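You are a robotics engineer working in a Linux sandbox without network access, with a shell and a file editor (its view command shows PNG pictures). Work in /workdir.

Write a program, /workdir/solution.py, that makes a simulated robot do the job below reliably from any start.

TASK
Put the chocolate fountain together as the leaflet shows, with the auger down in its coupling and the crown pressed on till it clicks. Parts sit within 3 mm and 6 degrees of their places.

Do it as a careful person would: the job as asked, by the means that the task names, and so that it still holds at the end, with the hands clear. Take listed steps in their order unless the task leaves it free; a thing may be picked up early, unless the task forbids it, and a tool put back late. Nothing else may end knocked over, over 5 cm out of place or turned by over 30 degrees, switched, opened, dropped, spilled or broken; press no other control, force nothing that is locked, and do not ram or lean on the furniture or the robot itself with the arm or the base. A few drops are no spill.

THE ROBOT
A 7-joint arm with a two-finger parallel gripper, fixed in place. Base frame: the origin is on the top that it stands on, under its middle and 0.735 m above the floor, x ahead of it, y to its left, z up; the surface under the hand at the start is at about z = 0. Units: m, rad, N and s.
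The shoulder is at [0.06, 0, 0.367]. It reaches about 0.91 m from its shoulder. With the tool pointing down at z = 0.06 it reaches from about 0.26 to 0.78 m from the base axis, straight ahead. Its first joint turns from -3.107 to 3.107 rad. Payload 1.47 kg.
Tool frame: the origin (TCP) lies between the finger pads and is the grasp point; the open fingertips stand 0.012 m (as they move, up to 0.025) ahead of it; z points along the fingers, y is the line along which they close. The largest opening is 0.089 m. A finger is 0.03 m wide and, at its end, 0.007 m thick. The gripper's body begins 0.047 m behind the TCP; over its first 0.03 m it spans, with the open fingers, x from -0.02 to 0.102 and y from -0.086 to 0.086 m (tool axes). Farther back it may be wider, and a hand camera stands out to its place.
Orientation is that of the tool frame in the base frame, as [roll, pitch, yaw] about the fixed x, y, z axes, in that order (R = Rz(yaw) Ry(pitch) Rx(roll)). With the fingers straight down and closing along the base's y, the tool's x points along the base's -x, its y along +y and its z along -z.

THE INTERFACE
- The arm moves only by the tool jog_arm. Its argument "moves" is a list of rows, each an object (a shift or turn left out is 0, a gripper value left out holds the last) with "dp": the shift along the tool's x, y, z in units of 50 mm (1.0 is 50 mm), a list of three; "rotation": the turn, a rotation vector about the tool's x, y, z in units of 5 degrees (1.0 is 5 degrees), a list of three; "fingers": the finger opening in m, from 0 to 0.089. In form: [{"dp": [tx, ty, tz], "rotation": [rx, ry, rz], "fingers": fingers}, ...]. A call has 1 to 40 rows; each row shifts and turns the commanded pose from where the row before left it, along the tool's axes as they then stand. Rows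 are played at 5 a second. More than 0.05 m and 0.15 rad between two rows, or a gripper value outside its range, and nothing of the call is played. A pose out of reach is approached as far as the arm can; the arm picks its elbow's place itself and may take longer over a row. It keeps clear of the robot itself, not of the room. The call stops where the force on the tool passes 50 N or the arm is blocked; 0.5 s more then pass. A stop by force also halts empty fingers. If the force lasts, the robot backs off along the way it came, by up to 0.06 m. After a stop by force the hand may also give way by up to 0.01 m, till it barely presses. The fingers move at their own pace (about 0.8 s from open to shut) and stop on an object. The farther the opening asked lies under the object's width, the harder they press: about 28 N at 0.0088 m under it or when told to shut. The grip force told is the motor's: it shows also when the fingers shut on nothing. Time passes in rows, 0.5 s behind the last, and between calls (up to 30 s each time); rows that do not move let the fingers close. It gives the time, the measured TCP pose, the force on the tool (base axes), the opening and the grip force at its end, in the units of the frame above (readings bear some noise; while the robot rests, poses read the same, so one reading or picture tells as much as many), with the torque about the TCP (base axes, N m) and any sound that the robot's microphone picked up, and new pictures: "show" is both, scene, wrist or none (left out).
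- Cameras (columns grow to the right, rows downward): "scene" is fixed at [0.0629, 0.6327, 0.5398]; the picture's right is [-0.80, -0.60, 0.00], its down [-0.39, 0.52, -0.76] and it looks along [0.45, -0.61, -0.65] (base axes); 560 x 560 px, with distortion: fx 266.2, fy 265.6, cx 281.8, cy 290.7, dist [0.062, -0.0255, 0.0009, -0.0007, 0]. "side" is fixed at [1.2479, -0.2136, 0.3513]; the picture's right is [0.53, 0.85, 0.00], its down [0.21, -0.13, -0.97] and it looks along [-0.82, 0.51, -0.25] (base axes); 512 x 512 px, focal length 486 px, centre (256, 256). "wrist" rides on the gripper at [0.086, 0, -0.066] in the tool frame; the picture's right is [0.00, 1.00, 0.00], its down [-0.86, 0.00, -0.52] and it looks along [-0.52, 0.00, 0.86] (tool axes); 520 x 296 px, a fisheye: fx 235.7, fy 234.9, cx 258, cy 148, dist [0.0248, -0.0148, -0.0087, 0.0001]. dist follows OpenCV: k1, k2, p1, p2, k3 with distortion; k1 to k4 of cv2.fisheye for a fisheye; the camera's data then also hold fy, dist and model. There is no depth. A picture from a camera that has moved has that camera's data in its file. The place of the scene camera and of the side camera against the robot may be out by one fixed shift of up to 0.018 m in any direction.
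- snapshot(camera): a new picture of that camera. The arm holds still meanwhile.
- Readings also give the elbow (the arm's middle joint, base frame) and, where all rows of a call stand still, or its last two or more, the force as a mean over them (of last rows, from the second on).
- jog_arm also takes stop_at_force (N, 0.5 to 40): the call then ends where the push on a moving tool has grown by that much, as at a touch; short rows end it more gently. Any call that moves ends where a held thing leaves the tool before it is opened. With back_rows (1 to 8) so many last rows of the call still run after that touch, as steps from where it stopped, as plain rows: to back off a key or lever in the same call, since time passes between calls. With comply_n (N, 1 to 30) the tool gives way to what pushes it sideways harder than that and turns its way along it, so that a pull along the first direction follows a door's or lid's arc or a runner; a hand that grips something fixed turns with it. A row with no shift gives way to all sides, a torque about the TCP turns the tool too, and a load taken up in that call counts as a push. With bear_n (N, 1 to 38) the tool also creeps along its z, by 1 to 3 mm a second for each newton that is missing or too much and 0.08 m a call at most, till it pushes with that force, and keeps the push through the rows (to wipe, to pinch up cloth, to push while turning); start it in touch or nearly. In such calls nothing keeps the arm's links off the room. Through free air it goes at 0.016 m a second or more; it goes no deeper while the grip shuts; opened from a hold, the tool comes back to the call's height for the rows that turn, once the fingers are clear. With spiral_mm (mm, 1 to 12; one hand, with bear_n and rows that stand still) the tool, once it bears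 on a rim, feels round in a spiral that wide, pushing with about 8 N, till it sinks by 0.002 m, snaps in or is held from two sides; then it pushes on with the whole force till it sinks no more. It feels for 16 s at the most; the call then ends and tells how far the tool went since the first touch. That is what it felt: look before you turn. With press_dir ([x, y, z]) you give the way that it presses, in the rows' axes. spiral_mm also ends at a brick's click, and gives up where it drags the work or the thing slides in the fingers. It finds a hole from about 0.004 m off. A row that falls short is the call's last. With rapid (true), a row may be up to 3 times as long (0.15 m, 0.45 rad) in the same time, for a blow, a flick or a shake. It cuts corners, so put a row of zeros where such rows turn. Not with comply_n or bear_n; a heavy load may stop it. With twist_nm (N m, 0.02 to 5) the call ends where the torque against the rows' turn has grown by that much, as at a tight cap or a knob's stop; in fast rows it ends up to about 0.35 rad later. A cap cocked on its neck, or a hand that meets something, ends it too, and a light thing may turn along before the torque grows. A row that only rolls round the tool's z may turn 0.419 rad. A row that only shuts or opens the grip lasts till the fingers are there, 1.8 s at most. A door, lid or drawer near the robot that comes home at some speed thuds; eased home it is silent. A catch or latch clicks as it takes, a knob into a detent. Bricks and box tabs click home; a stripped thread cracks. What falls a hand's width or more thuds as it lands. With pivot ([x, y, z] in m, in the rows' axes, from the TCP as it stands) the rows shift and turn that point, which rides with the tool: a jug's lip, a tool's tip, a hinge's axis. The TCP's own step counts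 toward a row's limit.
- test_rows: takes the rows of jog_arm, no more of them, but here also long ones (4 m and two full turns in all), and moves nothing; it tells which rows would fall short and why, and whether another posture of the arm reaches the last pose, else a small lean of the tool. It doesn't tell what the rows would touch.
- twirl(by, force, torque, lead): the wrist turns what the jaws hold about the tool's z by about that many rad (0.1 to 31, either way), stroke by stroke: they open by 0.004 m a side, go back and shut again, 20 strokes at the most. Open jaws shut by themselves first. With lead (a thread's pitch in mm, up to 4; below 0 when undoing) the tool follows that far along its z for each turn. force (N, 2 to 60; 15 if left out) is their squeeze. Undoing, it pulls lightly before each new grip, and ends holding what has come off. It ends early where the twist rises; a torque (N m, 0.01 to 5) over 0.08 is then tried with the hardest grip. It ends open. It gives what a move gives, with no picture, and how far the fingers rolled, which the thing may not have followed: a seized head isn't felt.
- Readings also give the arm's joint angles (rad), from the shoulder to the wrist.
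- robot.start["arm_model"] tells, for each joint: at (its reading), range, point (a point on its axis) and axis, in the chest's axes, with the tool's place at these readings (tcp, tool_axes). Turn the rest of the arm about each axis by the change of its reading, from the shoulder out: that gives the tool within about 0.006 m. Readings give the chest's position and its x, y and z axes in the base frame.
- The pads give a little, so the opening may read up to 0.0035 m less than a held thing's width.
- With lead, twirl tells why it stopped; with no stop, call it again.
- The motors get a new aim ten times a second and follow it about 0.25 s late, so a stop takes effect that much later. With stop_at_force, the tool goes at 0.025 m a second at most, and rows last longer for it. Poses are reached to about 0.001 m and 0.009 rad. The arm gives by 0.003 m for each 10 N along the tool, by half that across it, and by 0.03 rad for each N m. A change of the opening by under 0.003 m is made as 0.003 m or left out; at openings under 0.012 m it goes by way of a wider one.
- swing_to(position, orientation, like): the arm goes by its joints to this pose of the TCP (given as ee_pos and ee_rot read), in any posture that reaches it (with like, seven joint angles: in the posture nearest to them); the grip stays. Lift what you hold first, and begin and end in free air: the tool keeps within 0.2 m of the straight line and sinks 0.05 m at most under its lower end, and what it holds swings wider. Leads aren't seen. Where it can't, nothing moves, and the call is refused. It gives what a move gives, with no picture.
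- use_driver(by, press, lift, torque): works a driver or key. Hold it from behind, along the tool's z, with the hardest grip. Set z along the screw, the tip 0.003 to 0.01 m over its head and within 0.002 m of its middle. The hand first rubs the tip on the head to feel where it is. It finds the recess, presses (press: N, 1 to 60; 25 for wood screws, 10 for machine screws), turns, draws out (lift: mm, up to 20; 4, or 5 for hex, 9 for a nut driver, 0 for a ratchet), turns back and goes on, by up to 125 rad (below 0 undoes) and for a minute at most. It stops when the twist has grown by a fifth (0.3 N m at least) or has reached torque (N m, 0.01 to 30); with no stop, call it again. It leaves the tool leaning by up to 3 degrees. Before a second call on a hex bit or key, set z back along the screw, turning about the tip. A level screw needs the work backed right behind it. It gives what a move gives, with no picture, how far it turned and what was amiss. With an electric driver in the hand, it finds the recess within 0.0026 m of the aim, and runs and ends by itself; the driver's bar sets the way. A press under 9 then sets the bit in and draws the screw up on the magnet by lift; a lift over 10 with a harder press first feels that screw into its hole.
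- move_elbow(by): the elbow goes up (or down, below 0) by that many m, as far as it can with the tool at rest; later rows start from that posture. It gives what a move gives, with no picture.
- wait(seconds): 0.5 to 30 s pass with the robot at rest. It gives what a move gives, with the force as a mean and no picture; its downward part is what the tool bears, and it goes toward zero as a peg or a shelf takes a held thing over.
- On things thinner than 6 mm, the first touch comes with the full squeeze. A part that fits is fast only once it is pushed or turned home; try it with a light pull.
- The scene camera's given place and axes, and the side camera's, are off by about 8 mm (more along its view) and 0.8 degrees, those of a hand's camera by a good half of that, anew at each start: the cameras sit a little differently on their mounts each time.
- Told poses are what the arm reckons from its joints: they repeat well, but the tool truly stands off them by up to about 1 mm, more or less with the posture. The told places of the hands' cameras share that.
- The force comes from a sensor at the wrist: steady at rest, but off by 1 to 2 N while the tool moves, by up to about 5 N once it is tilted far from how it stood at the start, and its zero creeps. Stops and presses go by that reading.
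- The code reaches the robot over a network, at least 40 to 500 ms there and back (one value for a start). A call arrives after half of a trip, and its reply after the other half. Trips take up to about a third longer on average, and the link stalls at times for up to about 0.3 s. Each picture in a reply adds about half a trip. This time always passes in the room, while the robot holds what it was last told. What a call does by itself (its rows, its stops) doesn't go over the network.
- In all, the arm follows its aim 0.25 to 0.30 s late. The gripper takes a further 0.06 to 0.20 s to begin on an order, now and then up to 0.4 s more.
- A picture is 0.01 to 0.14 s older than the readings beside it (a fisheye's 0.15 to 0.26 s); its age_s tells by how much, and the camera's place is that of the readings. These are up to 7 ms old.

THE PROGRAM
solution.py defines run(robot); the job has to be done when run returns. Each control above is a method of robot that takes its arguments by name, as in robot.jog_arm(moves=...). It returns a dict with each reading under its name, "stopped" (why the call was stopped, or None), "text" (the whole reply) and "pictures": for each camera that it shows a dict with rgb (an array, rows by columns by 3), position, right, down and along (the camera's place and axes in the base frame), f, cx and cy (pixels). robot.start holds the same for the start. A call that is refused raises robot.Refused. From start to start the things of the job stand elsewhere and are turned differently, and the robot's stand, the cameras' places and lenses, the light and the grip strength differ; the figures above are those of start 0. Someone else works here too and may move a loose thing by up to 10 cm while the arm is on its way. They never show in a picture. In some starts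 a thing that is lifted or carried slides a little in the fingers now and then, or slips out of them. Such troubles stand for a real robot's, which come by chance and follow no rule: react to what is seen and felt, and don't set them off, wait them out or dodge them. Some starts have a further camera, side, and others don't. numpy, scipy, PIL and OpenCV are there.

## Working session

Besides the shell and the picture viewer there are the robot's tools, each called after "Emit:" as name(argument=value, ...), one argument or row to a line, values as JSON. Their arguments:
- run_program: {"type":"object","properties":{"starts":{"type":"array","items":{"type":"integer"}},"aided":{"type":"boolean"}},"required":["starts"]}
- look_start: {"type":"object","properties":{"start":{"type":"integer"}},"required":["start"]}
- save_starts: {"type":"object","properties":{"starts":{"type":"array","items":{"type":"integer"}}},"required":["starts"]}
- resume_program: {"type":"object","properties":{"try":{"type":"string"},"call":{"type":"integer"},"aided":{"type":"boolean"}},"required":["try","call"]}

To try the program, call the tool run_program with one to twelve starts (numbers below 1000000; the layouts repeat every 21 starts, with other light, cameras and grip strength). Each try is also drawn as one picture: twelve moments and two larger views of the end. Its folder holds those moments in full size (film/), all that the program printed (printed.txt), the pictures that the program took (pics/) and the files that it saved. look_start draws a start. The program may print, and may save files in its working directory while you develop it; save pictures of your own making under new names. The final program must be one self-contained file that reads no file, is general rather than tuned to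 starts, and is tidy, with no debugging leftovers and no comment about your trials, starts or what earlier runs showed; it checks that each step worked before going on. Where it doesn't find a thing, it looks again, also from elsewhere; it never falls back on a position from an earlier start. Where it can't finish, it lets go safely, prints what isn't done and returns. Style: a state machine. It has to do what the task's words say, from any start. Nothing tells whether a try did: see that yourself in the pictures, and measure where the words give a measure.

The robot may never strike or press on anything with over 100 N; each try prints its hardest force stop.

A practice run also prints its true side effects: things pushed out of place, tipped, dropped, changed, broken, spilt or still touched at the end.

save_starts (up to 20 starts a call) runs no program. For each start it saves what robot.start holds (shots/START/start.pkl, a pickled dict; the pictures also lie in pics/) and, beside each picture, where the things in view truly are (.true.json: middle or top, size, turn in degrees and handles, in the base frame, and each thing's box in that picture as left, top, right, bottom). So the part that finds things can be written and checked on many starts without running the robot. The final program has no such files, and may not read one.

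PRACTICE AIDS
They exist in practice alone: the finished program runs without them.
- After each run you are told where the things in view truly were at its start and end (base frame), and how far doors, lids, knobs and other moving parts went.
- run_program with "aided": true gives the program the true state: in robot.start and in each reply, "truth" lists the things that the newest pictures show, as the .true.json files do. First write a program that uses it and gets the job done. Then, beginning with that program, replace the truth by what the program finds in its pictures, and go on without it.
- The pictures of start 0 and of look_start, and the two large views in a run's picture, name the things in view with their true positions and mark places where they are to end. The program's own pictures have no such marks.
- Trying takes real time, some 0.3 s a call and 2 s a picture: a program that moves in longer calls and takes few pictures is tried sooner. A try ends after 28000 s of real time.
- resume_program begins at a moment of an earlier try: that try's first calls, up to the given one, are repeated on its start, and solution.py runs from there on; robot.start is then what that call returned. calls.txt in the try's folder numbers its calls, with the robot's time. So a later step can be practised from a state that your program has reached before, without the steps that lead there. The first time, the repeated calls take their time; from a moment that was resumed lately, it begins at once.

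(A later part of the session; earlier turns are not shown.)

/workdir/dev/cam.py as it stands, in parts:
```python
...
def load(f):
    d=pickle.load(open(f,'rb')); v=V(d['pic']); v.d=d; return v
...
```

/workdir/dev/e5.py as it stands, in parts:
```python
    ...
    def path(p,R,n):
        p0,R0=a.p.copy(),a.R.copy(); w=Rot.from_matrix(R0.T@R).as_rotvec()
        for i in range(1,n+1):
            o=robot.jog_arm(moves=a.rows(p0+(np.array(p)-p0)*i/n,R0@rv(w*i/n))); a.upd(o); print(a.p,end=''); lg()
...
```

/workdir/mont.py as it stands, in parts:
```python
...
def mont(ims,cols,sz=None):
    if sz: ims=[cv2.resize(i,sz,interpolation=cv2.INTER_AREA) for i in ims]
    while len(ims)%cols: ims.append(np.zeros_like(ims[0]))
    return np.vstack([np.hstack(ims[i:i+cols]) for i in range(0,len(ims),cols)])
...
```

```bash
cd /workdir; cat dev/m_common.py; cat dev/m1.py; cat dev/cam.py; cat mont.py
```

```text
np.set_printoptions(precision=4,suppress=True,linewidth=200)
import pickle,builtins
LOGF=open('log.txt','w')
def print(*a,**k): builtins.print(*a,**k,file=LOGF,flush=True)
NAMES={'chocolate fountain base':'base','fountain basin':'basin','drive coupling':'coupling','auger':'auger','fountain tower':'tower','lump sieve':'sieve','large tier':'large','medium tier':'medium','small tier':'small','fountain crown':'crown','chocolate fountain leaflet':'leaflet'}
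class Log:
    def __init__(s,r): s.r=r; s.start=r.start; s.Refused=r.Refused; s.T={}; s.n=0; s.tr(r.start); s.verbose=False
    def tr(s,o):
        for t in o.get('truth') or []:
            if t['name'] in NAMES:
                n=NAMES[t['name']]; old=s.T.get(n); s.T[n]=t
                if 'ee_pos' not in o: 
                    s.T[n]=t if old is None or n==s.__dict__.get('held') else t
                if n==s.__dict__.get('held'):
                    if 'ee_pos' in o:
                        R=Rotation.from_euler('xyz',o['ee_rot']).as_matrix(); c=R.T@(np.array(t['centre'])-o['ee_pos'])
                        if s.inh is not None and np.linalg.norm(c-s.inh)>0.0028: print('EVENT inhand',n,s.n,o['t'],(c-s.inh)*1000,'tilt',t['tilt'],t['centre'],'gap',o['finger_gap'],o['stopped']); s.inh=c
                        if s.inh is None: s.inh=c
                elif old is not None and np.linalg.norm(np.array(old['centre'])-t['centre'])>0.0035: print('EVENT moved',n,s.n,o.get('t'),old['centre'],t['centre'],old['yaw'],t['yaw'],t['tilt'],'tcp',o.get('ee_pos'))
    def __getattr__(s,n):
        def f(**k):
            try: o=getattr(s.r,n)(**k)
            except s.Refused as e:
                print('  REFUSED',n,s.q,'->',np.array(k.get('like',[])),np.array(k.get('position',[])),e); raise
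            s.n+=1; s.tr(o); s.q=o.get('joint angles',s.__dict__.get('q'))
            known=('t','ee_pos','ee_rot','force','mean force','wrist_torque','finger_gap','grasp_force','joint angles','elbow','chest position','chest axes','stopped','text','pictures','truth','taken',"joints allow a turn about the tool's z of")
            ex={a:b for a,b in o.items() if a not in known and not a.startswith('stopped in') and a!='every row is in reach'}
            opt={a:b for a,b in k.items() if a not in('moves','show','position','orientation','like','press_dir')}
            if 'ee_pos' in o: print(f"  #{s.n} {n[:5]} {opt or ''} t{o['t']} p{o['ee_pos']} F{o['force']} g{o['finger_gap']}",(o['stopped'] or '')[:60],ex or '')
            elif ex: print(f'  #{s.n}',n,ex)
            return o
        return f
# name: (grip width, depth of grip below top, height, radius)
G=dict(basin=(0.059,0.033,0.038,0.083),coupling=(0.018,0.017,0.026,0.009),auger=(0.013,0.015,0.133,0.011),tower=(0.033,0.03,0.16,0.0245),sieve=(0.059,0.009,0.025,0.045),large=(0.053,0.009,0.03,0.062),medium=(0.048,0.009,0.03,0.05),small=(0.0435,0.009,0.03,0.039),crown=(0.056,0.011,0.029,0.028))
def mkroom(r,skip):
    posts=[];work=[]; b=r.T['base']['centre']
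    for n,t in r.T.items():
        if n=='leaflet': continue
        p=(t['centre'][0],t['centre'][1],t['size'][0]/2,*t['foot_top_z'])
        (work if n in skip or ('fountain' in skip and flat_distance(p,b)<0.02) else posts).append(p)
    y=np.radians(r.T['base']['yaw']); back=level(y+np.pi/2)
    return Room(posts,work,(at_height(b,0)+0.175*back,back))
def grip_point(w,lean):
    t=np.tan(abs(lean))+1e-6; s=np.clip(0.002*(1/t-t),-0.004,0.015)*(1 if lean>=0 else -1)
    corner=np.array([-PAD_HALF_WIDTH*(1 if lean>=0 else -1),0,fingertip(w)])
    return corner+s*np.array([np.cos(lean),0,np.sin(lean)])
def snap(r,a,name,cam='wrist'):
    name=f'{r.n:03d}_{name}'
    o=r.snapshot(camera=cam); pic=o['pictures'][cam]
    pickle.dump(dict(pic=pic,p=a.place,R=a.axes,gap=a.gap,truth=dict(r.T)),open(name+'.pkl','wb'))
def show(r,n):
    t=r.T[n]; print('TRUTH',n,t['centre'],'yaw',t['yaw'],'tilt',t['tilt'],t['foot_top_z'])
def choose(r,a,routes,room,costs=0.0,gap=None):
    for k,q in a.postures(routes,room,costs,gap)[:6]:
        try: a.travel(q,room)
        except Trouble as e: print('trouble',e); continue
        if a.can_follow(routes[k][1:]): print('q',q); return k
    raise Trouble('no posture')
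def pick(r,a,n,leans,heads=None):
    w,dep,h,rad=G[n]; t=r.T[n]; g=at_height(t['centre'],t['foot_top_z'][1]-dep); room=mkroom(r,[n]); gap=min(OPEN,w+0.02)
    opts=[(hd,np.radians(l)) for l in leans for hd in (np.radians(np.arange(0,360,15)) if heads is None else heads)]
    routes=[]
    for hd,l in opts:
        R=tool_axes(hd,l); p=g-R@grip_point(w,l); routes.append([(p+UP*(dep+0.04),R),(p,R)])
    a.load=np.zeros((0,4)); a.fingers(gap)
    k=choose(r,a,routes,room,[0.3*leans.index(round(np.degrees(l))) for _,l in opts],gap); hd,l=opts[k]; R=routes[k][0][1]; gp=grip_point(w,l)
    print('PICK',n,np.degrees([hd,l])); a.rest(); snap(r,a,n+'_pre'); t=r.T[n]; g=at_height(t['centre'],t['foot_top_z'][1]-dep)
    a.move(g-R@gp+UP*0.012,R); a.bring(gp,g,R,0.0005,3); a.fingers(w-0.012); r.held=n; r.inh=None; a.rest()
    if abs(a.gap-w)>0.006: a.fingers(gap); a.shift(UP*0.05); r.held=None; raise Trouble('missed')
    foot=a.axes.T@(at_height(g,t['foot_top_z'][0])-a.place); up=a.axes.T@UP
    st=a.shift(UP*0.05); a.rest(); snap(r,a,n+'_held')
    if abs(a.gap-w)>0.006: raise Trouble('lost at lift '+str(st))
    pass; show(r,n); print('expect',a.place+a.axes@(foot+up*h/2))
    a.load=np.array([(*(foot+up*z+rr*(np.cos(b)*np.array([0,1,0])+np.sin(b)*np.cross(up,[0,1,0]))),0.012) for z in np.linspace(0.012,h-0.01,2+int(h/0.04)) for rr in (max(0,rad-0.012),) for b in np.arange(12)*np.pi/6])
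    return foot,up,hd,l
def carry(r,a,n,foot,l,z_hover,z_seat,heads=None,off=(0,0)):
    b=np.array(r.T['base']['centre'][:2])+off; room=mkroom(r,['fountain',n]); room.work=[p for p in room.work if flat_distance(p,b)<0.02]
    heads=np.radians(np.arange(0,360,15)) if heads is None else heads
    routes=[[(at_height(b,z)-tool_axes(hd,l)@foot,tool_axes(hd,l)) for z in (z_hover,(z_hover+z_seat)/2,z_seat)] for hd in heads]
    k=choose(r,a,routes,room); print('CARRY',n,np.degrees(heads[k])); a.rest(); snap(r,a,n+'_hover'); show(r,n)
    return b,routes[k][0][1]
def fz(a,foot): return a.place+a.axes@foot
def release(r,a,n,up=0.05):
    a.fingers(G[n][0]+0.015); a.load=np.zeros((0,4)); a.shift(UP*up); a.rest(); snap(r,a,n+'_done'); show(r,n); show(r,'base')
def run(robot):
    r=Log(robot); a=Arm(r); r.q=a.joints; r.held=None
    try: job(r,a)
    except Trouble as e:
        print('EVENT TROUBLE',e); a.rest(2); snap(r,a,'trouble'); snap(r,a,'trouble_scene','scene')
        for n in G: show(r,n)
def look(r,a,name,t,h,heads,room,lean=31):
    routes=[]
    for hd in heads:
        R=tool_axes(hd,np.radians(lean)); routes.append([(at_height(t,h)-R@CAMERA_IN_TOOL,R)])
    for k,q in a.postures(routes,room,at_work=False)[:4]:
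        try: a.travel(q,room); break
        except Trouble as e: print('trouble',e)
    a.rest(); snap(r,a,name)
def job(r,a):
    def lower(foot,b,R,z0,z1,f=4,**k):
        a.bring(foot,at_height(b,z0),R,tries=3)
        a.move(at_height(b,z1-0.003)-R@foot+(a.aim[0]+R@foot-at_height(b,z0))*[1,1,0],R,step=0.003,stop_at_force=f,**k); print('foot',fz(a,foot),'want',z1)
        if fz(a,foot)[2]>z1+0.003:
            a.bear(8,1,spiral_mm=3); print('foot',fz(a,foot))
    def rel(n,up):
        r.held=n; a.fingers(G[n][0]+0.015); a.load=np.zeros((0,4)); r.held=None
        a.shift(up); a.rest(); snap(r,a,n+'_done'); show(r,n)
        if abs(r.T[n]['foot_top_z'][0]-Z[n])>0.003: raise Trouble('not seated '+n)
    def pk(n,ls,heads=None):
        try: return pick(r,a,n,ls,None if heads is None else heads())
        except Trouble as e:
            if str(e)!='missed': raise
            print('EVENT missed',n); snap(r,a,'missed','scene'); return pick(r,a,n,ls,None if heads is None else heads())
    Z=dict(basin=0.075,coupling=0.087,auger=0.101,tower=0.079,sieve=0.079,large=0.112,medium=0.148,small=0.184,crown=0.23)
    a.shift(UP*0.1)
    look(r,a,'survey0',[0.42,-0.05],0.6,[0.],Room([(0.45,0,1.0,-1,0.28)],[]))
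    room=mkroom(r,[]); b=r.T['base']['centre']; y=np.radians(r.T['base']['yaw'])
    look(r,a,'survey1',b,0.48,[y+np.pi/2,y-np.pi/2],room)
    room=mkroom(r,[])
    for s in (-1,1): look(r,a,'survey2',np.array(b)+level(y)*0.24*s,0.34,np.radians(np.arange(0,360,30)),room)
    q=np.arange(4)*np.pi/2
    look(r,a,'base',b,0.22,y+q,room,20)
    foot,up,hd,l=pk('basin',[30,15,0,40])
    b,R=carry(r,a,'basin',foot,l,0.13,0.075); lower(foot,b,R,0.104,0.075); rel('basin',UP*0.05)
    yb=y
    foot,up,hd,l=pk('coupling',[30,15,0,40],lambda:np.radians(r.T['coupling']['yaw'])+q)
    b,R=carry(r,a,'coupling',foot,l,0.135,0.087,yb+q); lower(foot,b,R,0.102,0.087); rel('coupling',UP*0.05)
    foot,up,hd,l=pk('auger',[30,15,0,40],lambda:np.radians(r.T['auger']['yaw'])+q)
    b,R=carry(r,a,'auger',foot,l,0.14,0.1,yb+q); lower(foot,b,R,0.116,0.101); rel('auger',UP*0.05)
    foot,up,hd,l=pk('tower',[30,15,0,40])
    b,R=carry(r,a,'tower',foot,l,0.25,0.078); lower(foot,b,R,0.238,0.079); rel('tower',UP*0.06)
    for n,ls in(('sieve',[63,66]),('large',[45,62]),('medium',[40,30,15]),('small',[35,20,0])):
        foot,up,hd,l=pk(n,ls)
        b,R=carry(r,a,n,foot,l,0.255,Z[n]); lower(foot,b,R,0.23,Z[n]); rel(n,-0.06*a.axes[:,2])
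    foot,up,hd,l=pk('crown',[30,15,0,40,-15,-25])
    b,R=carry(r,a,'crown',foot,l,0.27,0.225); lower(foot,b,R,0.243,0.232); rel('crown',UP*0.05)
    a.fingers(0.047); room=mkroom(r,['fountain']); routes=[[(at_height(b,z+fingertip(0.047)),tool_axes(hd,0)) for z in (0.29,0.255)] for hd in np.radians(np.arange(0,360,30))]
    k=choose(r,a,routes,room); a.rest(); snap(r,a,'press'); a.bring(np.array([0,0,fingertip(0.047)]),at_height(r.T['crown']['centre'],0.266),tries=2); a.shift(-UP*0.012,step=0.002,stop_at_force=3)
    for f in (10,18,26,32,38):
        a.bear(f,1.2)
        if 'heard' in a.reply: break
    print('EVENT press',f,a.reply.get('heard')); a.shift(UP*0.05); a.rest(); snap(r,a,'end')
    for n in G: show(r,n)
    print('EVENT finished')
import numpy as np, cv2, pickle
from scipy.spatial.transform import Rotation as Rot
from scipy.optimize import least_squares
from scipy.ndimage import map_coordinates
np.set_printoptions(precision=4,suppress=True,linewidth=200)
class V:
    def __init__(s,pic):
        s.pic=pic; s.rgb=pic['rgb']; s.p0=np.array(pic['position']); R=np.c_[pic['right'],pic['down'],pic['along']]
        u,_,vt=np.linalg.svd(R); s.R0=u@vt
        s.f=np.array([pic['f'],pic.get('fy',pic['f'])]); s.c=np.array([pic['cx'],pic['cy']]); s.k=pic.get('dist'); s.model=pic.get('model')
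        s.cal=np.zeros(7)
    def pose(s,cal=None):
        cal=s.cal if cal is None else cal
        return s.p0+s.R0@cal[:3], s.R0@Rot.from_rotvec(cal[3:6]).as_matrix()
    def proj(s,P,cal=None):
        cal=s.cal if cal is None else cal
        p,R=s.pose(cal); q=(np.asarray(P)-p)@R
        if s.model=='fisheye':
            r=np.hypot(q[...,0],q[...,1])+1e-12; t=np.arctan2(r,q[...,2]); k=s.k; t2=t*t
            d=t*(1+t2*(k[0]+t2*(k[1]+t2*(k[2]+t2*k[3])))); xy=q[...,:2]*(d/r)[...,None]
        else:
            xy=q[...,:2]/q[...,2:]
            if s.k is not None:
                k=s.k; x,y=xy[...,0],xy[...,1]; r2=x*x+y*y; g=1+r2*(k[0]+r2*(k[1]+r2*k[4]))
                xy=np.stack([x*g+2*k[2]*x*y+k[3]*(r2+2*x*x),y*g+k[2]*(r2+2*y*y)+2*k[3]*x*y],-1)
        return xy*s.f*(1+cal[6])+s.c
def load(f):
    d=pickle.load(open(f,'rb')); v=V(d['pic']); v.d=d; return v
def plane(v,o,ex,ey,w,h,res):
    xs=np.arange(-w/2,w/2,res)+res/2; ys=np.arange(-h/2,h/2,res)+res/2
    X,Y=np.meshgrid(xs,ys); P=np.array(o)+X[...,None]*np.array(ex)+Y[...,None]*np.array(ey)
    uv=v.proj(P).astype(np.float32)
    return cv2.remap(v.rgb[:,:,::-1].copy(),uv[...,0],uv[...,1],cv2.INTER_CUBIC)
def grid(im,res,step,x0=None,y0=None,ysign=1):
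    h,w=im.shape[:2]; x0=-w*res/2 if x0 is None else x0; y0=-h*res/2 if y0 is None else y0
    o=im.copy()
    for k in range(-100,100):
        x=int(round((k*step-x0)/res)); y=int(round((k*step-y0)/res))
        if 0<=x<w: cv2.line(o,(x,0),(x,h),(0,255,255),1); cv2.putText(im,f'{k*step*1000:.0f}',(x+1,10),0,.35,(0,255,0),1); cv2.putText(o,f'{k*step*1000:.0f}',(x+1,10),0,.35,(0,255,0),1)
        if 0<=y<h: cv2.line(o,(0,y),(w,y),(0,255,255),1); cv2.putText(im,f'{ysign*k*step*1000:.0f}',(1,y-2),0,.35,(0,255,0),1); cv2.putText(o,f'{ysign*k*step*1000:.0f}',(1,y-2),0,.35,(0,255,0),1)
    return cv2.addWeighted(im,.75,o,.25,0)
def circ(c,r,z,n=72):
    a=np.arange(n)*2*np.pi/n
    return np.c_[c[0]+r*np.cos(a),c[1]+r*np.sin(a),np.full(n,z)]
import cv2,numpy as np,sys,pickle
def mont(ims,cols,sz=None):
    if sz: ims=[cv2.resize(i,sz,interpolation=cv2.INTER_AREA) for i in ims]
    while len(ims)%cols: ims.append(np.zeros_like(ims[0]))
    return np.vstack([np.hstack(ims[i:i+cols]) for i in range(0,len(ims),cols)])
if __name__=='__main__':
    ims=[]
    for s in range(21):
        d=pickle.load(open(f'shots/{s}/start.pkl','rb'))
        im=d['pictures']['scene']['rgb'][:,:,::-1].copy()
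        cv2.putText(im,str(s),(5,25),0,1,(0,255,255),2)
        ims.append(im)
    cv2.imwrite('m1.png',mont(ims[:9],3))
    cv2.imwrite('m2.png',mont(ims[9:],4,(480,480)))
```

```bash
cd /workdir; cat t2.py; ls runs/011_start1/*.pkl | xargs -n1 basename | tr '\n' ' '; cat > v1.py <<'E'
import sys,glob; sys.path.insert(0,'dev')
from cam import *; from mont import mont
ims=[]
for s in (1,2,3,5,6,7):
    for f in sorted(glob.glob(f'runs/011_start{s}/*survey[01].pkl')):
        ims.append(load(f).rgb[:,:,::-1].copy())
cv2.imwrite('m1.png',mont(ims,3))
E
python3 v1.py
```

```text
import sys; sys.path.insert(0,'dev')
from cam import *
import glob
# name: list of (r,z,kind)  kind: +1 brighter outside, 0 any, 2 ridge
M={'base':[(0.066,0.074,0),(0.007,0.086,0)],
'basin':[(0.082,0.042,2),(0.027,0.018,2),(0.0075,0.017,1),(0.055,0.007,0)],
'coup':[(0.009,0.030,0)],'auger':[(0.0065,0.138,0)],'tower':[(0.013,0.1645,1),(0.0165,0.1645,0)],
'sieve':[(0.026,0.029,1),(0.030,0.029,0),(0.045,0.004,0)],'large':[(0.023,0.034,1),(0.027,0.034,0),(0.062,0.004,0)],
'medium':[(0.02025,0.034,1),(0.02425,0.034,0),(0.05,0.004,0)],'small':[(0.0175,0.034,1),(0.0215,0.034,0),(0.039,0.004,0)],'crown':[(0.027,0.033,2)]}
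C=dict(base=[0.26,-0.41],basin=[0.301,-0.069],coup=[0.175,-0.16],auger=[0.276,-0.221],tower=[0.356,-0.221],sieve=[0.217,-0.686],large=[0.334,-0.604],medium=[0.345,-0.754],small=[0.209,-0.58],crown=[0.216,-0.788])
views=[load(f) for f in sorted(glob.glob('runs/005_start1/*.pkl'))]+[load('runs/006_start1/w60.pkl'),load('runs/006_start1/w0.pkl')]
for v in views:
    g=np.sqrt(v.rgb.astype(np.float32)/255); v.g=cv2.GaussianBlur(g,(0,0),0.7)
names=list(M); keys=[(n,i) for n in names for i in range(len(M[n]))]
x=np.r_[np.zeros(7),np.ravel([C[n] for n in names]),np.ravel([M[n][i][:2] for n,i in keys])]; x0=x.copy()
def parts(x): return x[:7],dict(zip(names,x[7:27].reshape(-1,2))),dict(zip(keys,x[27:].reshape(-1,2)))
def meas(v,c,r,z,kind,cal,w):
    uv=v.proj(circ(c,r,z),cal); t=np.roll(uv,-1,0)-np.roll(uv,1,0); n=np.c_[t[:,1],-t[:,0]]; n/=np.linalg.norm(n,axis=1)[:,None]
    n*=np.sign(((uv-uv.mean(0))*n).sum()); s=np.arange(-w-1,w+1.01,.25); S=uv[:,None]+s[None,:,None]*n[:,None]
    I=cv2.remap(v.g,S[...,0].astype(np.float32),S[...,1].astype(np.float32),cv2.INTER_CUBIC)
    if kind==2: L=I.mean(2); G=2*L[:,4:-4]-L[:,8:]-L[:,:-8]
    else:
        D=I[:,6:-2]-I[:,2:-6]; G=D.mean(2) if kind==1 else np.linalg.norm(D,axis=2)/1.7
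    k=G.argmax(1); ok=(k>0)&(k<G.shape[1]-1)&(G.max(1)>0.015)&(uv[:,0]>30)&(uv[:,0]<490)&(uv[:,1]>5)&(uv[:,1]<185)
    return uv+s[4:-4][k][:,None]*n,n,ok
for it,w in enumerate([8,6,5,4,3,3,2,2,1.5,1.5,1.5]):
    cal,Cc,Rz=parts(x); obs=[]
    for v in views:
        for k in keys:
            c=Cc[k[0]]; r,z=Rz[k]; d=np.r_[c,z]-v.p0
            if np.linalg.norm(d)>0.36 or -d[2]/np.linalg.norm(d)<0.5: continue
            if it<4 and (k[1]>0 or k[0] in('auger',)): continue
            uv,n,ok=meas(v,c,r,z,M[k[0]][k[1]][2],cal,w)
            if z<0.005: ok&=((circ(c,r,z)[:,:2]-c)@(-d[:2]))>0
            if ok.sum()>12: obs.append((v,k,uv[ok],n[ok],ok))
    def res(x):
        cal,Cc,Rz=parts(x)
        pr=(x-x0)/np.r_[[.005]*3,[.01]*3,.01,[.001]*20,[1e-5 if it<4 else .001]*(2*len(keys))]
        return np.concatenate([((v.proj(circ(Cc[k[0]],*Rz[k])[ok],cal)-uv)*n).sum(1) for v,k,uv,n,ok in obs]+[pr*0.3])
    x=least_squares(res,x,loss='cauchy',f_scale=w/4,x_scale=1e-3,max_nfev=8).x
    print(it,x[:7],np.median(np.abs(res(x))))
cal,Cc,Rz=parts(x)
for n in names: print(n,(Cc[n]-C[n])*1000,[np.round(Rz[(n,i)]*1000,1).tolist() for i in range(len(M[n]))])
ims=[]
for s in (0,6):
    d=pickle.load(open(f'shots/{s}/start.pkl','rb')); v=V(d['pictures']['scene'])
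    ims.append(grid(plane(v,[0,0,0.1],[1,0,0],[0,-1,0],0.7,0.7,0.001),0.001,0.05,ysign=-1))
cv2.imwrite('m1.png',np.hstack(ims))
004_survey0.pkl 009_survey1.pkl 012_survey2.pkl 015_survey2.pkl 018_base.pkl 025_basin_pre.pkl 032_basin_held.pkl 038_basin_hover.pkl 047_basin_done.pkl 053_coupling_pre.pkl 060_coupling_held.pkl 067_coupling_hover.pkl 077_coupling_done.pkl 083_auger_pre.pkl 090_auger_held.pkl 096_auger_hover.pkl 104_auger_done.pkl 109_tower_pre.pkl 119_tower_held.pkl 124_tower_hover.pkl 133_tower_done.pkl 140_sieve_pre.pkl 147_sieve_held.pkl 153_sieve_hover.pkl 159_sieve_done.pkl 165_large_pre.pkl 172_large_held.pkl 177_large_hover.pkl 183_large_done.pkl 189_medium_pre.pkl 199_medium_held.pkl 205_medium_hover.pkl 211_medium_done.pkl 217_small_pre.pkl 226_small_held.pkl 231_small_hover.pkl 237_small_done.pkl 243_crown_pre.pkl 250_crown_held.pkl 254_crown_hover.pkl 261_crown_done.pkl 266_press.pkl 275_end.pkl 
```

View /workdir/m1.png

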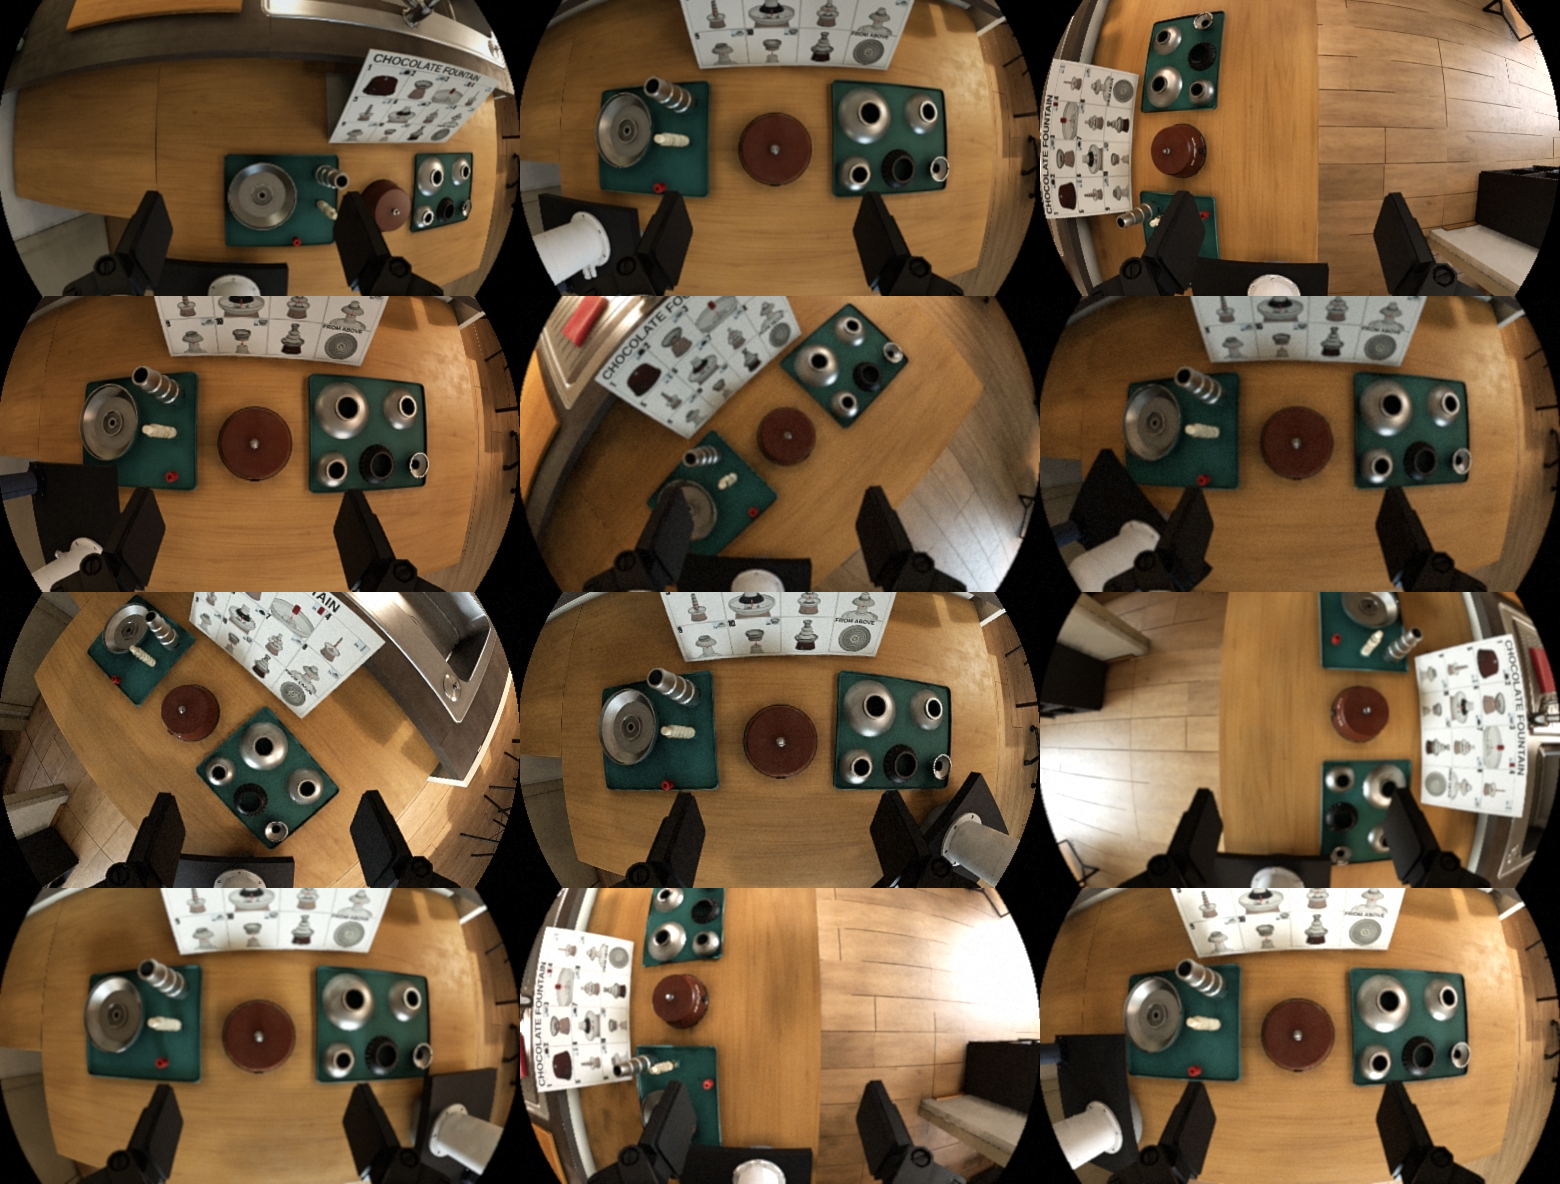

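```bash
cd /workdir; cat > v1.py <<'E'
import sys,glob; sys.path.insert(0,'dev')
from cam import *; from mont import mont
ims=[]
for f in sorted(glob.glob(f'runs/011_start3/*_pre.pkl')+glob.glob(f'runs/011_start3/*_base.pkl')+glob.glob(f'runs/011_start3/*_survey2.pkl'))[:12]:
    ims.append(load(f).rgb[:,:,::-1].copy())
cv2.imwrite('m1.png',mont(ims,3))
ims=[]
for f in sorted(glob.glob(f'runs/011_start2/*_hover.pkl')+glob.glob(f'runs/011_start2/*_done.pkl')+glob.glob(f'runs/011_start2/*_held.pkl'))[:12]:
    ims.append(load(f).rgb[:,:,::-1].copy())
cv2.imwrite('m2.png',mont(ims,3))
E
python3 v1.py
```

```text
(no output)
```

View /workdir/m1.png

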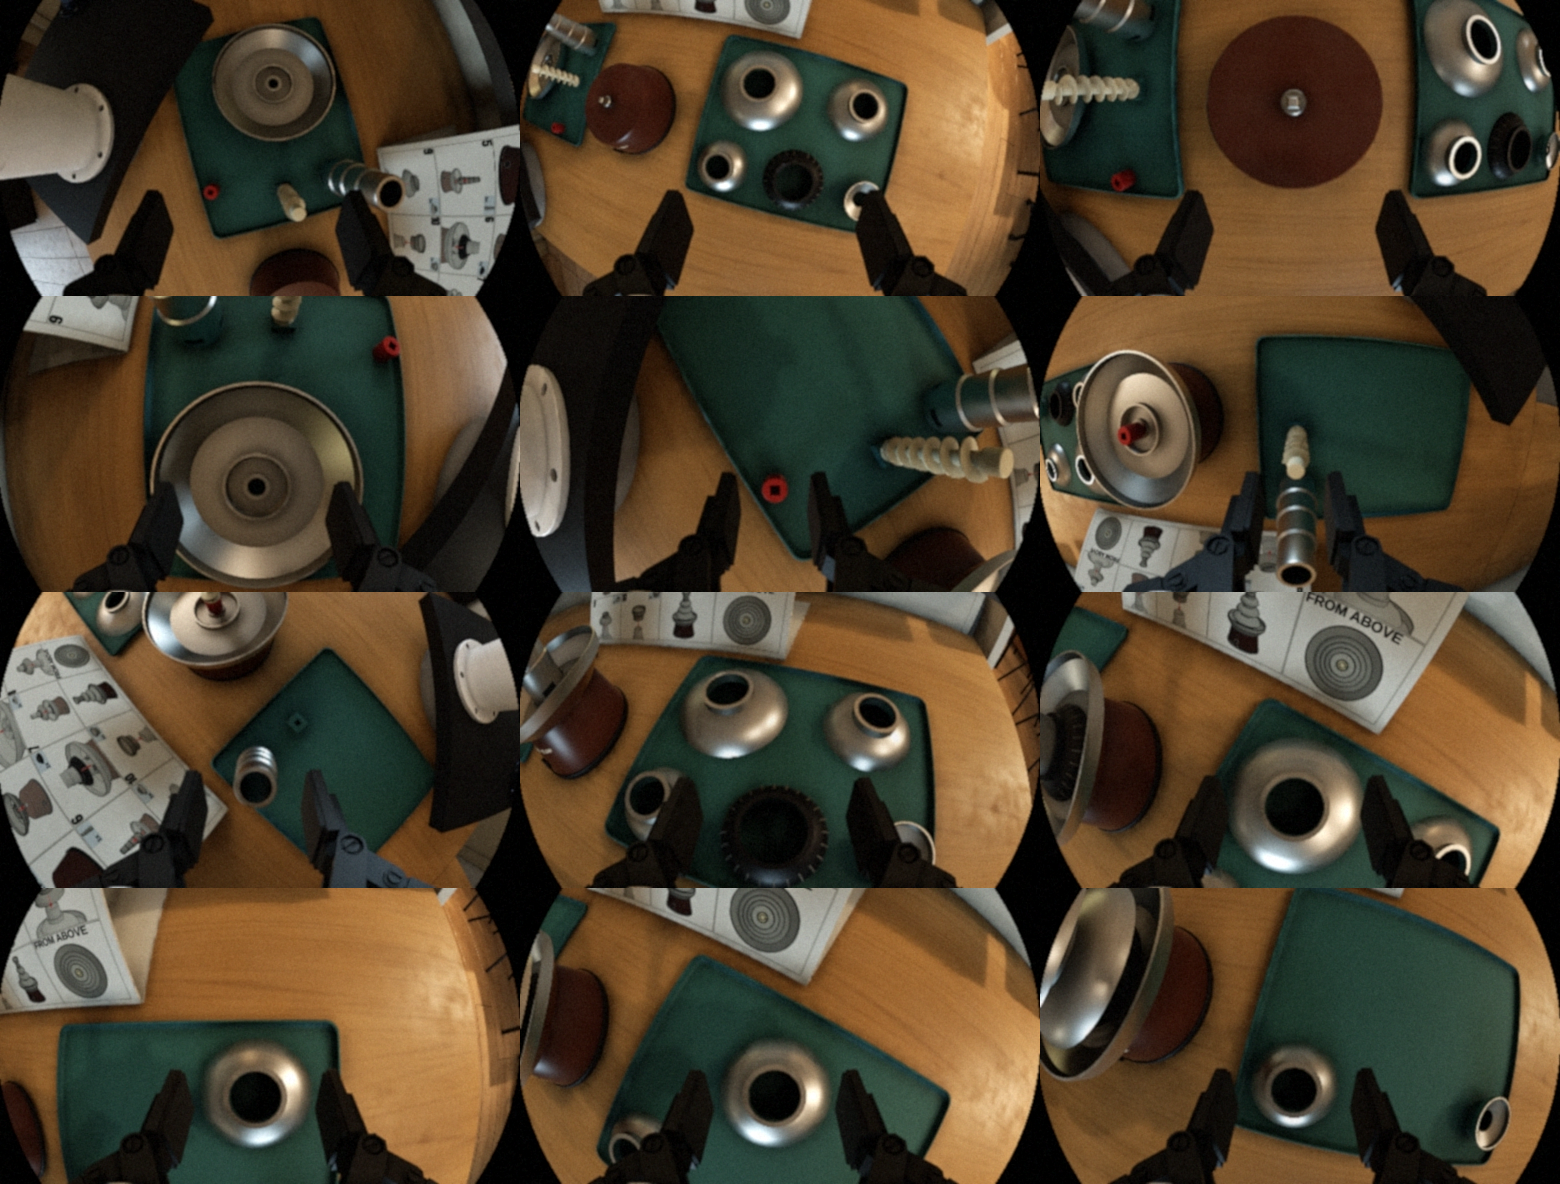

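View /workdir/m2.png

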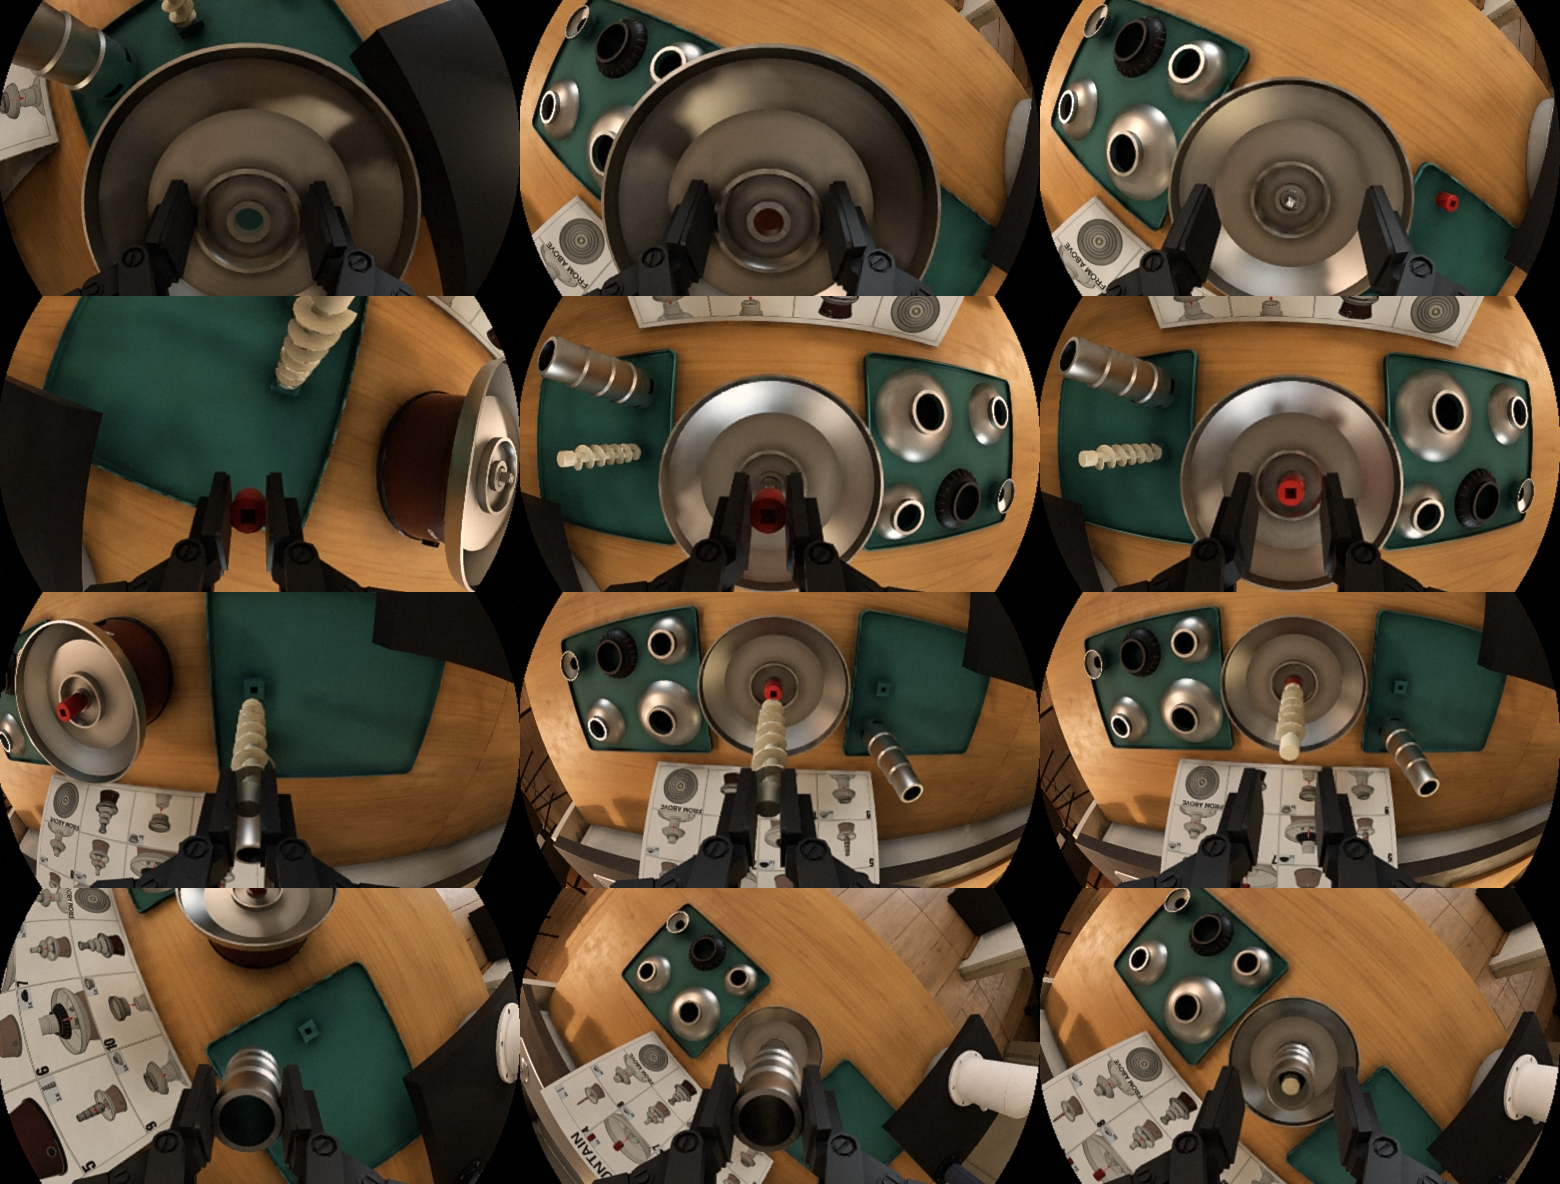

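```bash
cd /workdir; for s in 6 7; do echo == $s; grep -n -A22 'PICK basin' runs/011_start$s/log.txt | cut -c1-200; done; grep -h EVENT runs/011_start[1235]/log.txt | cut -c1-200
```

```text
== 6
18:PICK basin [315.  30.]
19-  #23 wait {'seconds': 0.5} t32.5 p[0.8122, -0.2573, 0.1076] F[-0.2, 0.0, -0.1] g0.0788  
20-  #25 jog_a  t34.4 p[0.8115, -0.2572, 0.0462] F[-0.4, 0.2, -0.5] g0.0788  
21-  #26 jog_a  t35.5 p[0.8117, -0.2564, 0.035] F[-0.3, 0.0, -0.2] g0.0788  
22-  #27 jog_a  t36.5 p[0.8123, -0.2571, 0.0343] F[-0.1, 0.2, -0.2] g0.0788  
23-  #28 jog_a  t38.0 p[0.8126, -0.2568, 0.0348] F[-2.6, 0.6, 2.1] g0.0567  
24-  #29 wait {'seconds': 0.5} t39.3 p[0.8126, -0.2571, 0.0346] F[0.0, 0.4, 1.3] g0.0567  
25-  #30 jog_a  t40.5 p[0.8124, -0.2574, 0.0843] F[-0.2, -0.1, -2.0] g0.0567  
26-EVENT inhand basin 31 41.8 [-2.1255 -0.217   3.2763] tilt 0 [0.812, -0.257, 0.069] gap 0.0567 None
27-  #31 wait {'seconds': 0.5} t41.8 p[0.8126, -0.2574, 0.0845] F[-0.3, -0.1, -2.0] g0.0567  
28-TRUTH basin [0.812, -0.257, 0.069] yaw 180.0 tilt 0 [0.049, 0.089]
29-expect [ 0.812  -0.2573  0.0729]
30-  #33 swing  t43.5 p[0.8111, -0.2581, 0.2437] F[0.2, 0.0, -2.1] g0.0567  
31-EVENT inhand basin 34 46.4 [-1.3159  0.5711  3.7449] tilt 0 [0.489, -0.21, 0.241] gap 0.0567 None
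32-  #34 swing  t46.4 p[0.4894, -0.2106, 0.2604] F[0.0, -0.2, -1.7] g0.0567  
33-  #35 swing  t47.6 p[0.4899, -0.2104, 0.1607] F[-0.3, -0.1, -1.7] g0.0567  
34-q [-0.2905  0.5244  0.      1.8352 -0.4026  1.1891  2.5566]
35-CARRY basin 210.00000000000003
36-  #37 wait {'seconds': 0.5} t49.0 p[0.4895, -0.2104, 0.1607] F[-0.1, -0.2, -1.6] g0.0567  
37-TRUTH basin [0.49, -0.21, 0.141] yaw 75.0 tilt 0 [0.122, 0.16]
38-  #39 jog_a  t50.5 p[0.4892, -0.2104, 0.1344] F[0.1, -0.2, -1.4] g0.0567  
39-  #40 jog_a  t51.5 p[0.4901, -0.2111, 0.135] F[0.0, -0.1, -1.5] g0.0567  
40-  #41 jog_a  t52.4 p[0.4904, -0.21, 0.1342] F[-0.1, -0.2, -1.4] g0.0567  
== 7
16:PICK basin [180.  30.]
17-  #21 wait {'seconds': 0.5} t25.1 p[0.1879, 0.2564, 0.1077] F[0.2, -0.1, 0.2] g0.0788  
18-  #23 jog_a  t26.4 p[0.1877, 0.2572, 0.0464] F[0.1, -0.2, -0.1] g0.0788  
19-  #24 jog_a  t27.2 p[0.1879, 0.2573, 0.0344] F[-0.3, -0.2, 0.2] g0.0788  
20-  #25 jog_a  t28.6 p[0.1879, 0.2572, 0.0345] F[-0.2, 0.1, 0.7] g0.0587  
21-  #26 wait {'seconds': 0.5} t29.7 p[0.1879, 0.2573, 0.0345] F[0.1, -0.3, 0.0] g0.0587  
22-EVENT inhand basin 27 31.5 [2.8977 0.658  3.5032] tilt 24 [0.184, 0.258, 0.072] gap 0.0587 None
23-  #27 jog_a  t31.5 p[0.1881, 0.2576, 0.0851] F[-0.3, 0.2, -1.8] g0.0587  
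24-  #28 wait {'seconds': 0.5} t32.6 p[0.1887, 0.2575, 0.085] F[0.1, 0.1, -1.9] g0.0587  
25-TRUTH basin [0.185, 0.258, 0.072] yaw 1.0 tilt 24 [0.021, 0.124]
26-expect [0.1888 0.2572 0.0735]
27-EVENT inhand basin 30 34.0 [-56.8865   4.9707  75.7882] tilt 8 [0.203, 0.287, 0.032] gap 0.0468 the held thing left the tool; the commanded pose is now the measured one
28-  #30 swing  t34.0 p[0.1949, 0.2763, 0.1387] F[4.8, 5.9, 5.5] g0.0468 the held thing left the tool; the commanded pose is now the  
29-trouble a swing was stopped: the held thing left the tool; the commanded pose is now the measured one
30-EVENT inhand basin 31 35.4 [-56.3061  -7.2665  93.188 ] tilt 0 [0.206, 0.286, 0.023] gap 0.0468 None
31-  #31 swing  t35.4 p[0.1953, 0.2775, 0.2388] F[0.2, -0.4, -0.1] g0.0468  
32-EVENT inhand basin 32 37.7 [  86.8102 -301.3886   17.9654] tilt 0 [0.206, 0.286, 0.023] gap 0.0468 None
33-  #32 swing  t37.7 p[0.5097, 0.2112, 0.2105] F[0.1, 0.0, -0.6] g0.0468  
34-EVENT inhand basin 33 39.5 [ 25.8034  -0.9676 -42.9483] tilt 0 [0.206, 0.286, 0.023] gap 0.0468 None
35-  #33 swing  t39.5 p[0.5106, 0.2105, 0.1604] F[0.1, -0.1, -0.6] g0.0468  
36-q [ 0.295   0.3163  0.      2.2218  0.9101  0.6508 -2.0305]
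37-CARRY basin 90.0
38-  #35 wait {'seconds': 0.5} t40.7 p[0.5105, 0.2106, 0.1604] F[0.0, -0.2, -0.6] g0.0468  
EVENT press 18 snap
EVENT finished
EVENT moved crown 262 327.6 [0.413, 0.262, 0.245] [0.41, 0.26, 0.244] 14.0 14.0 0 tcp [0.4141, 0.2624, 0.2811]
EVENT press 26 snap
EVENT finished
EVENT moved medium 197 234.2 [0.744, -0.253, 0.019] [0.692, -0.215, 0.019] -45.0 -45.0 0 tcp [0.7412, -0.2568, 0.0641]
EVENT moved medium 198 235.2 [0.692, -0.215, 0.019] [0.67, -0.199, 0.019] -45.0 -45.0 0 tcp [0.741, -0.2556, 0.0528]
EVENT inhand medium 202 240.2 [-32.4653  -0.2982  38.0273] tilt 0 [0.67, -0.199, 0.019] gap 0.0685 None
EVENT missed medium
EVENT press 10 snap
EVENT finished
EVENT moved base 14 21.0 [0.495, 0.127, 0.05] [0.546, 0.098, 0.05] -135.0 -132.0 0 tcp [0.4536, 0.1683, 0.1287]
EVENT moved base 15 22.3 [0.546, 0.098, 0.05] [0.571, 0.083, 0.05] -132.0 -130.0 0 tcp [0.4537, 0.1682, 0.1285]
EVENT TROUBLE no posture
```

```bash
cd /workdir; cat > v1.py <<'E'
import sys,glob; sys.path.insert(0,'dev')
from cam import *; from mont import mont
ims=[]
for f in sorted(glob.glob(f'runs/011_start2/*_hover.pkl')+glob.glob(f'runs/011_start2/*_done.pkl')+glob.glob(f'runs/011_start2/*_held.pkl'))[12:]:
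    ims.append(load(f).rgb[:,:,::-1].copy())
cv2.imwrite('m2.png',mont(ims,3))
E
python3 v1.py
```

```text
(no output)
```

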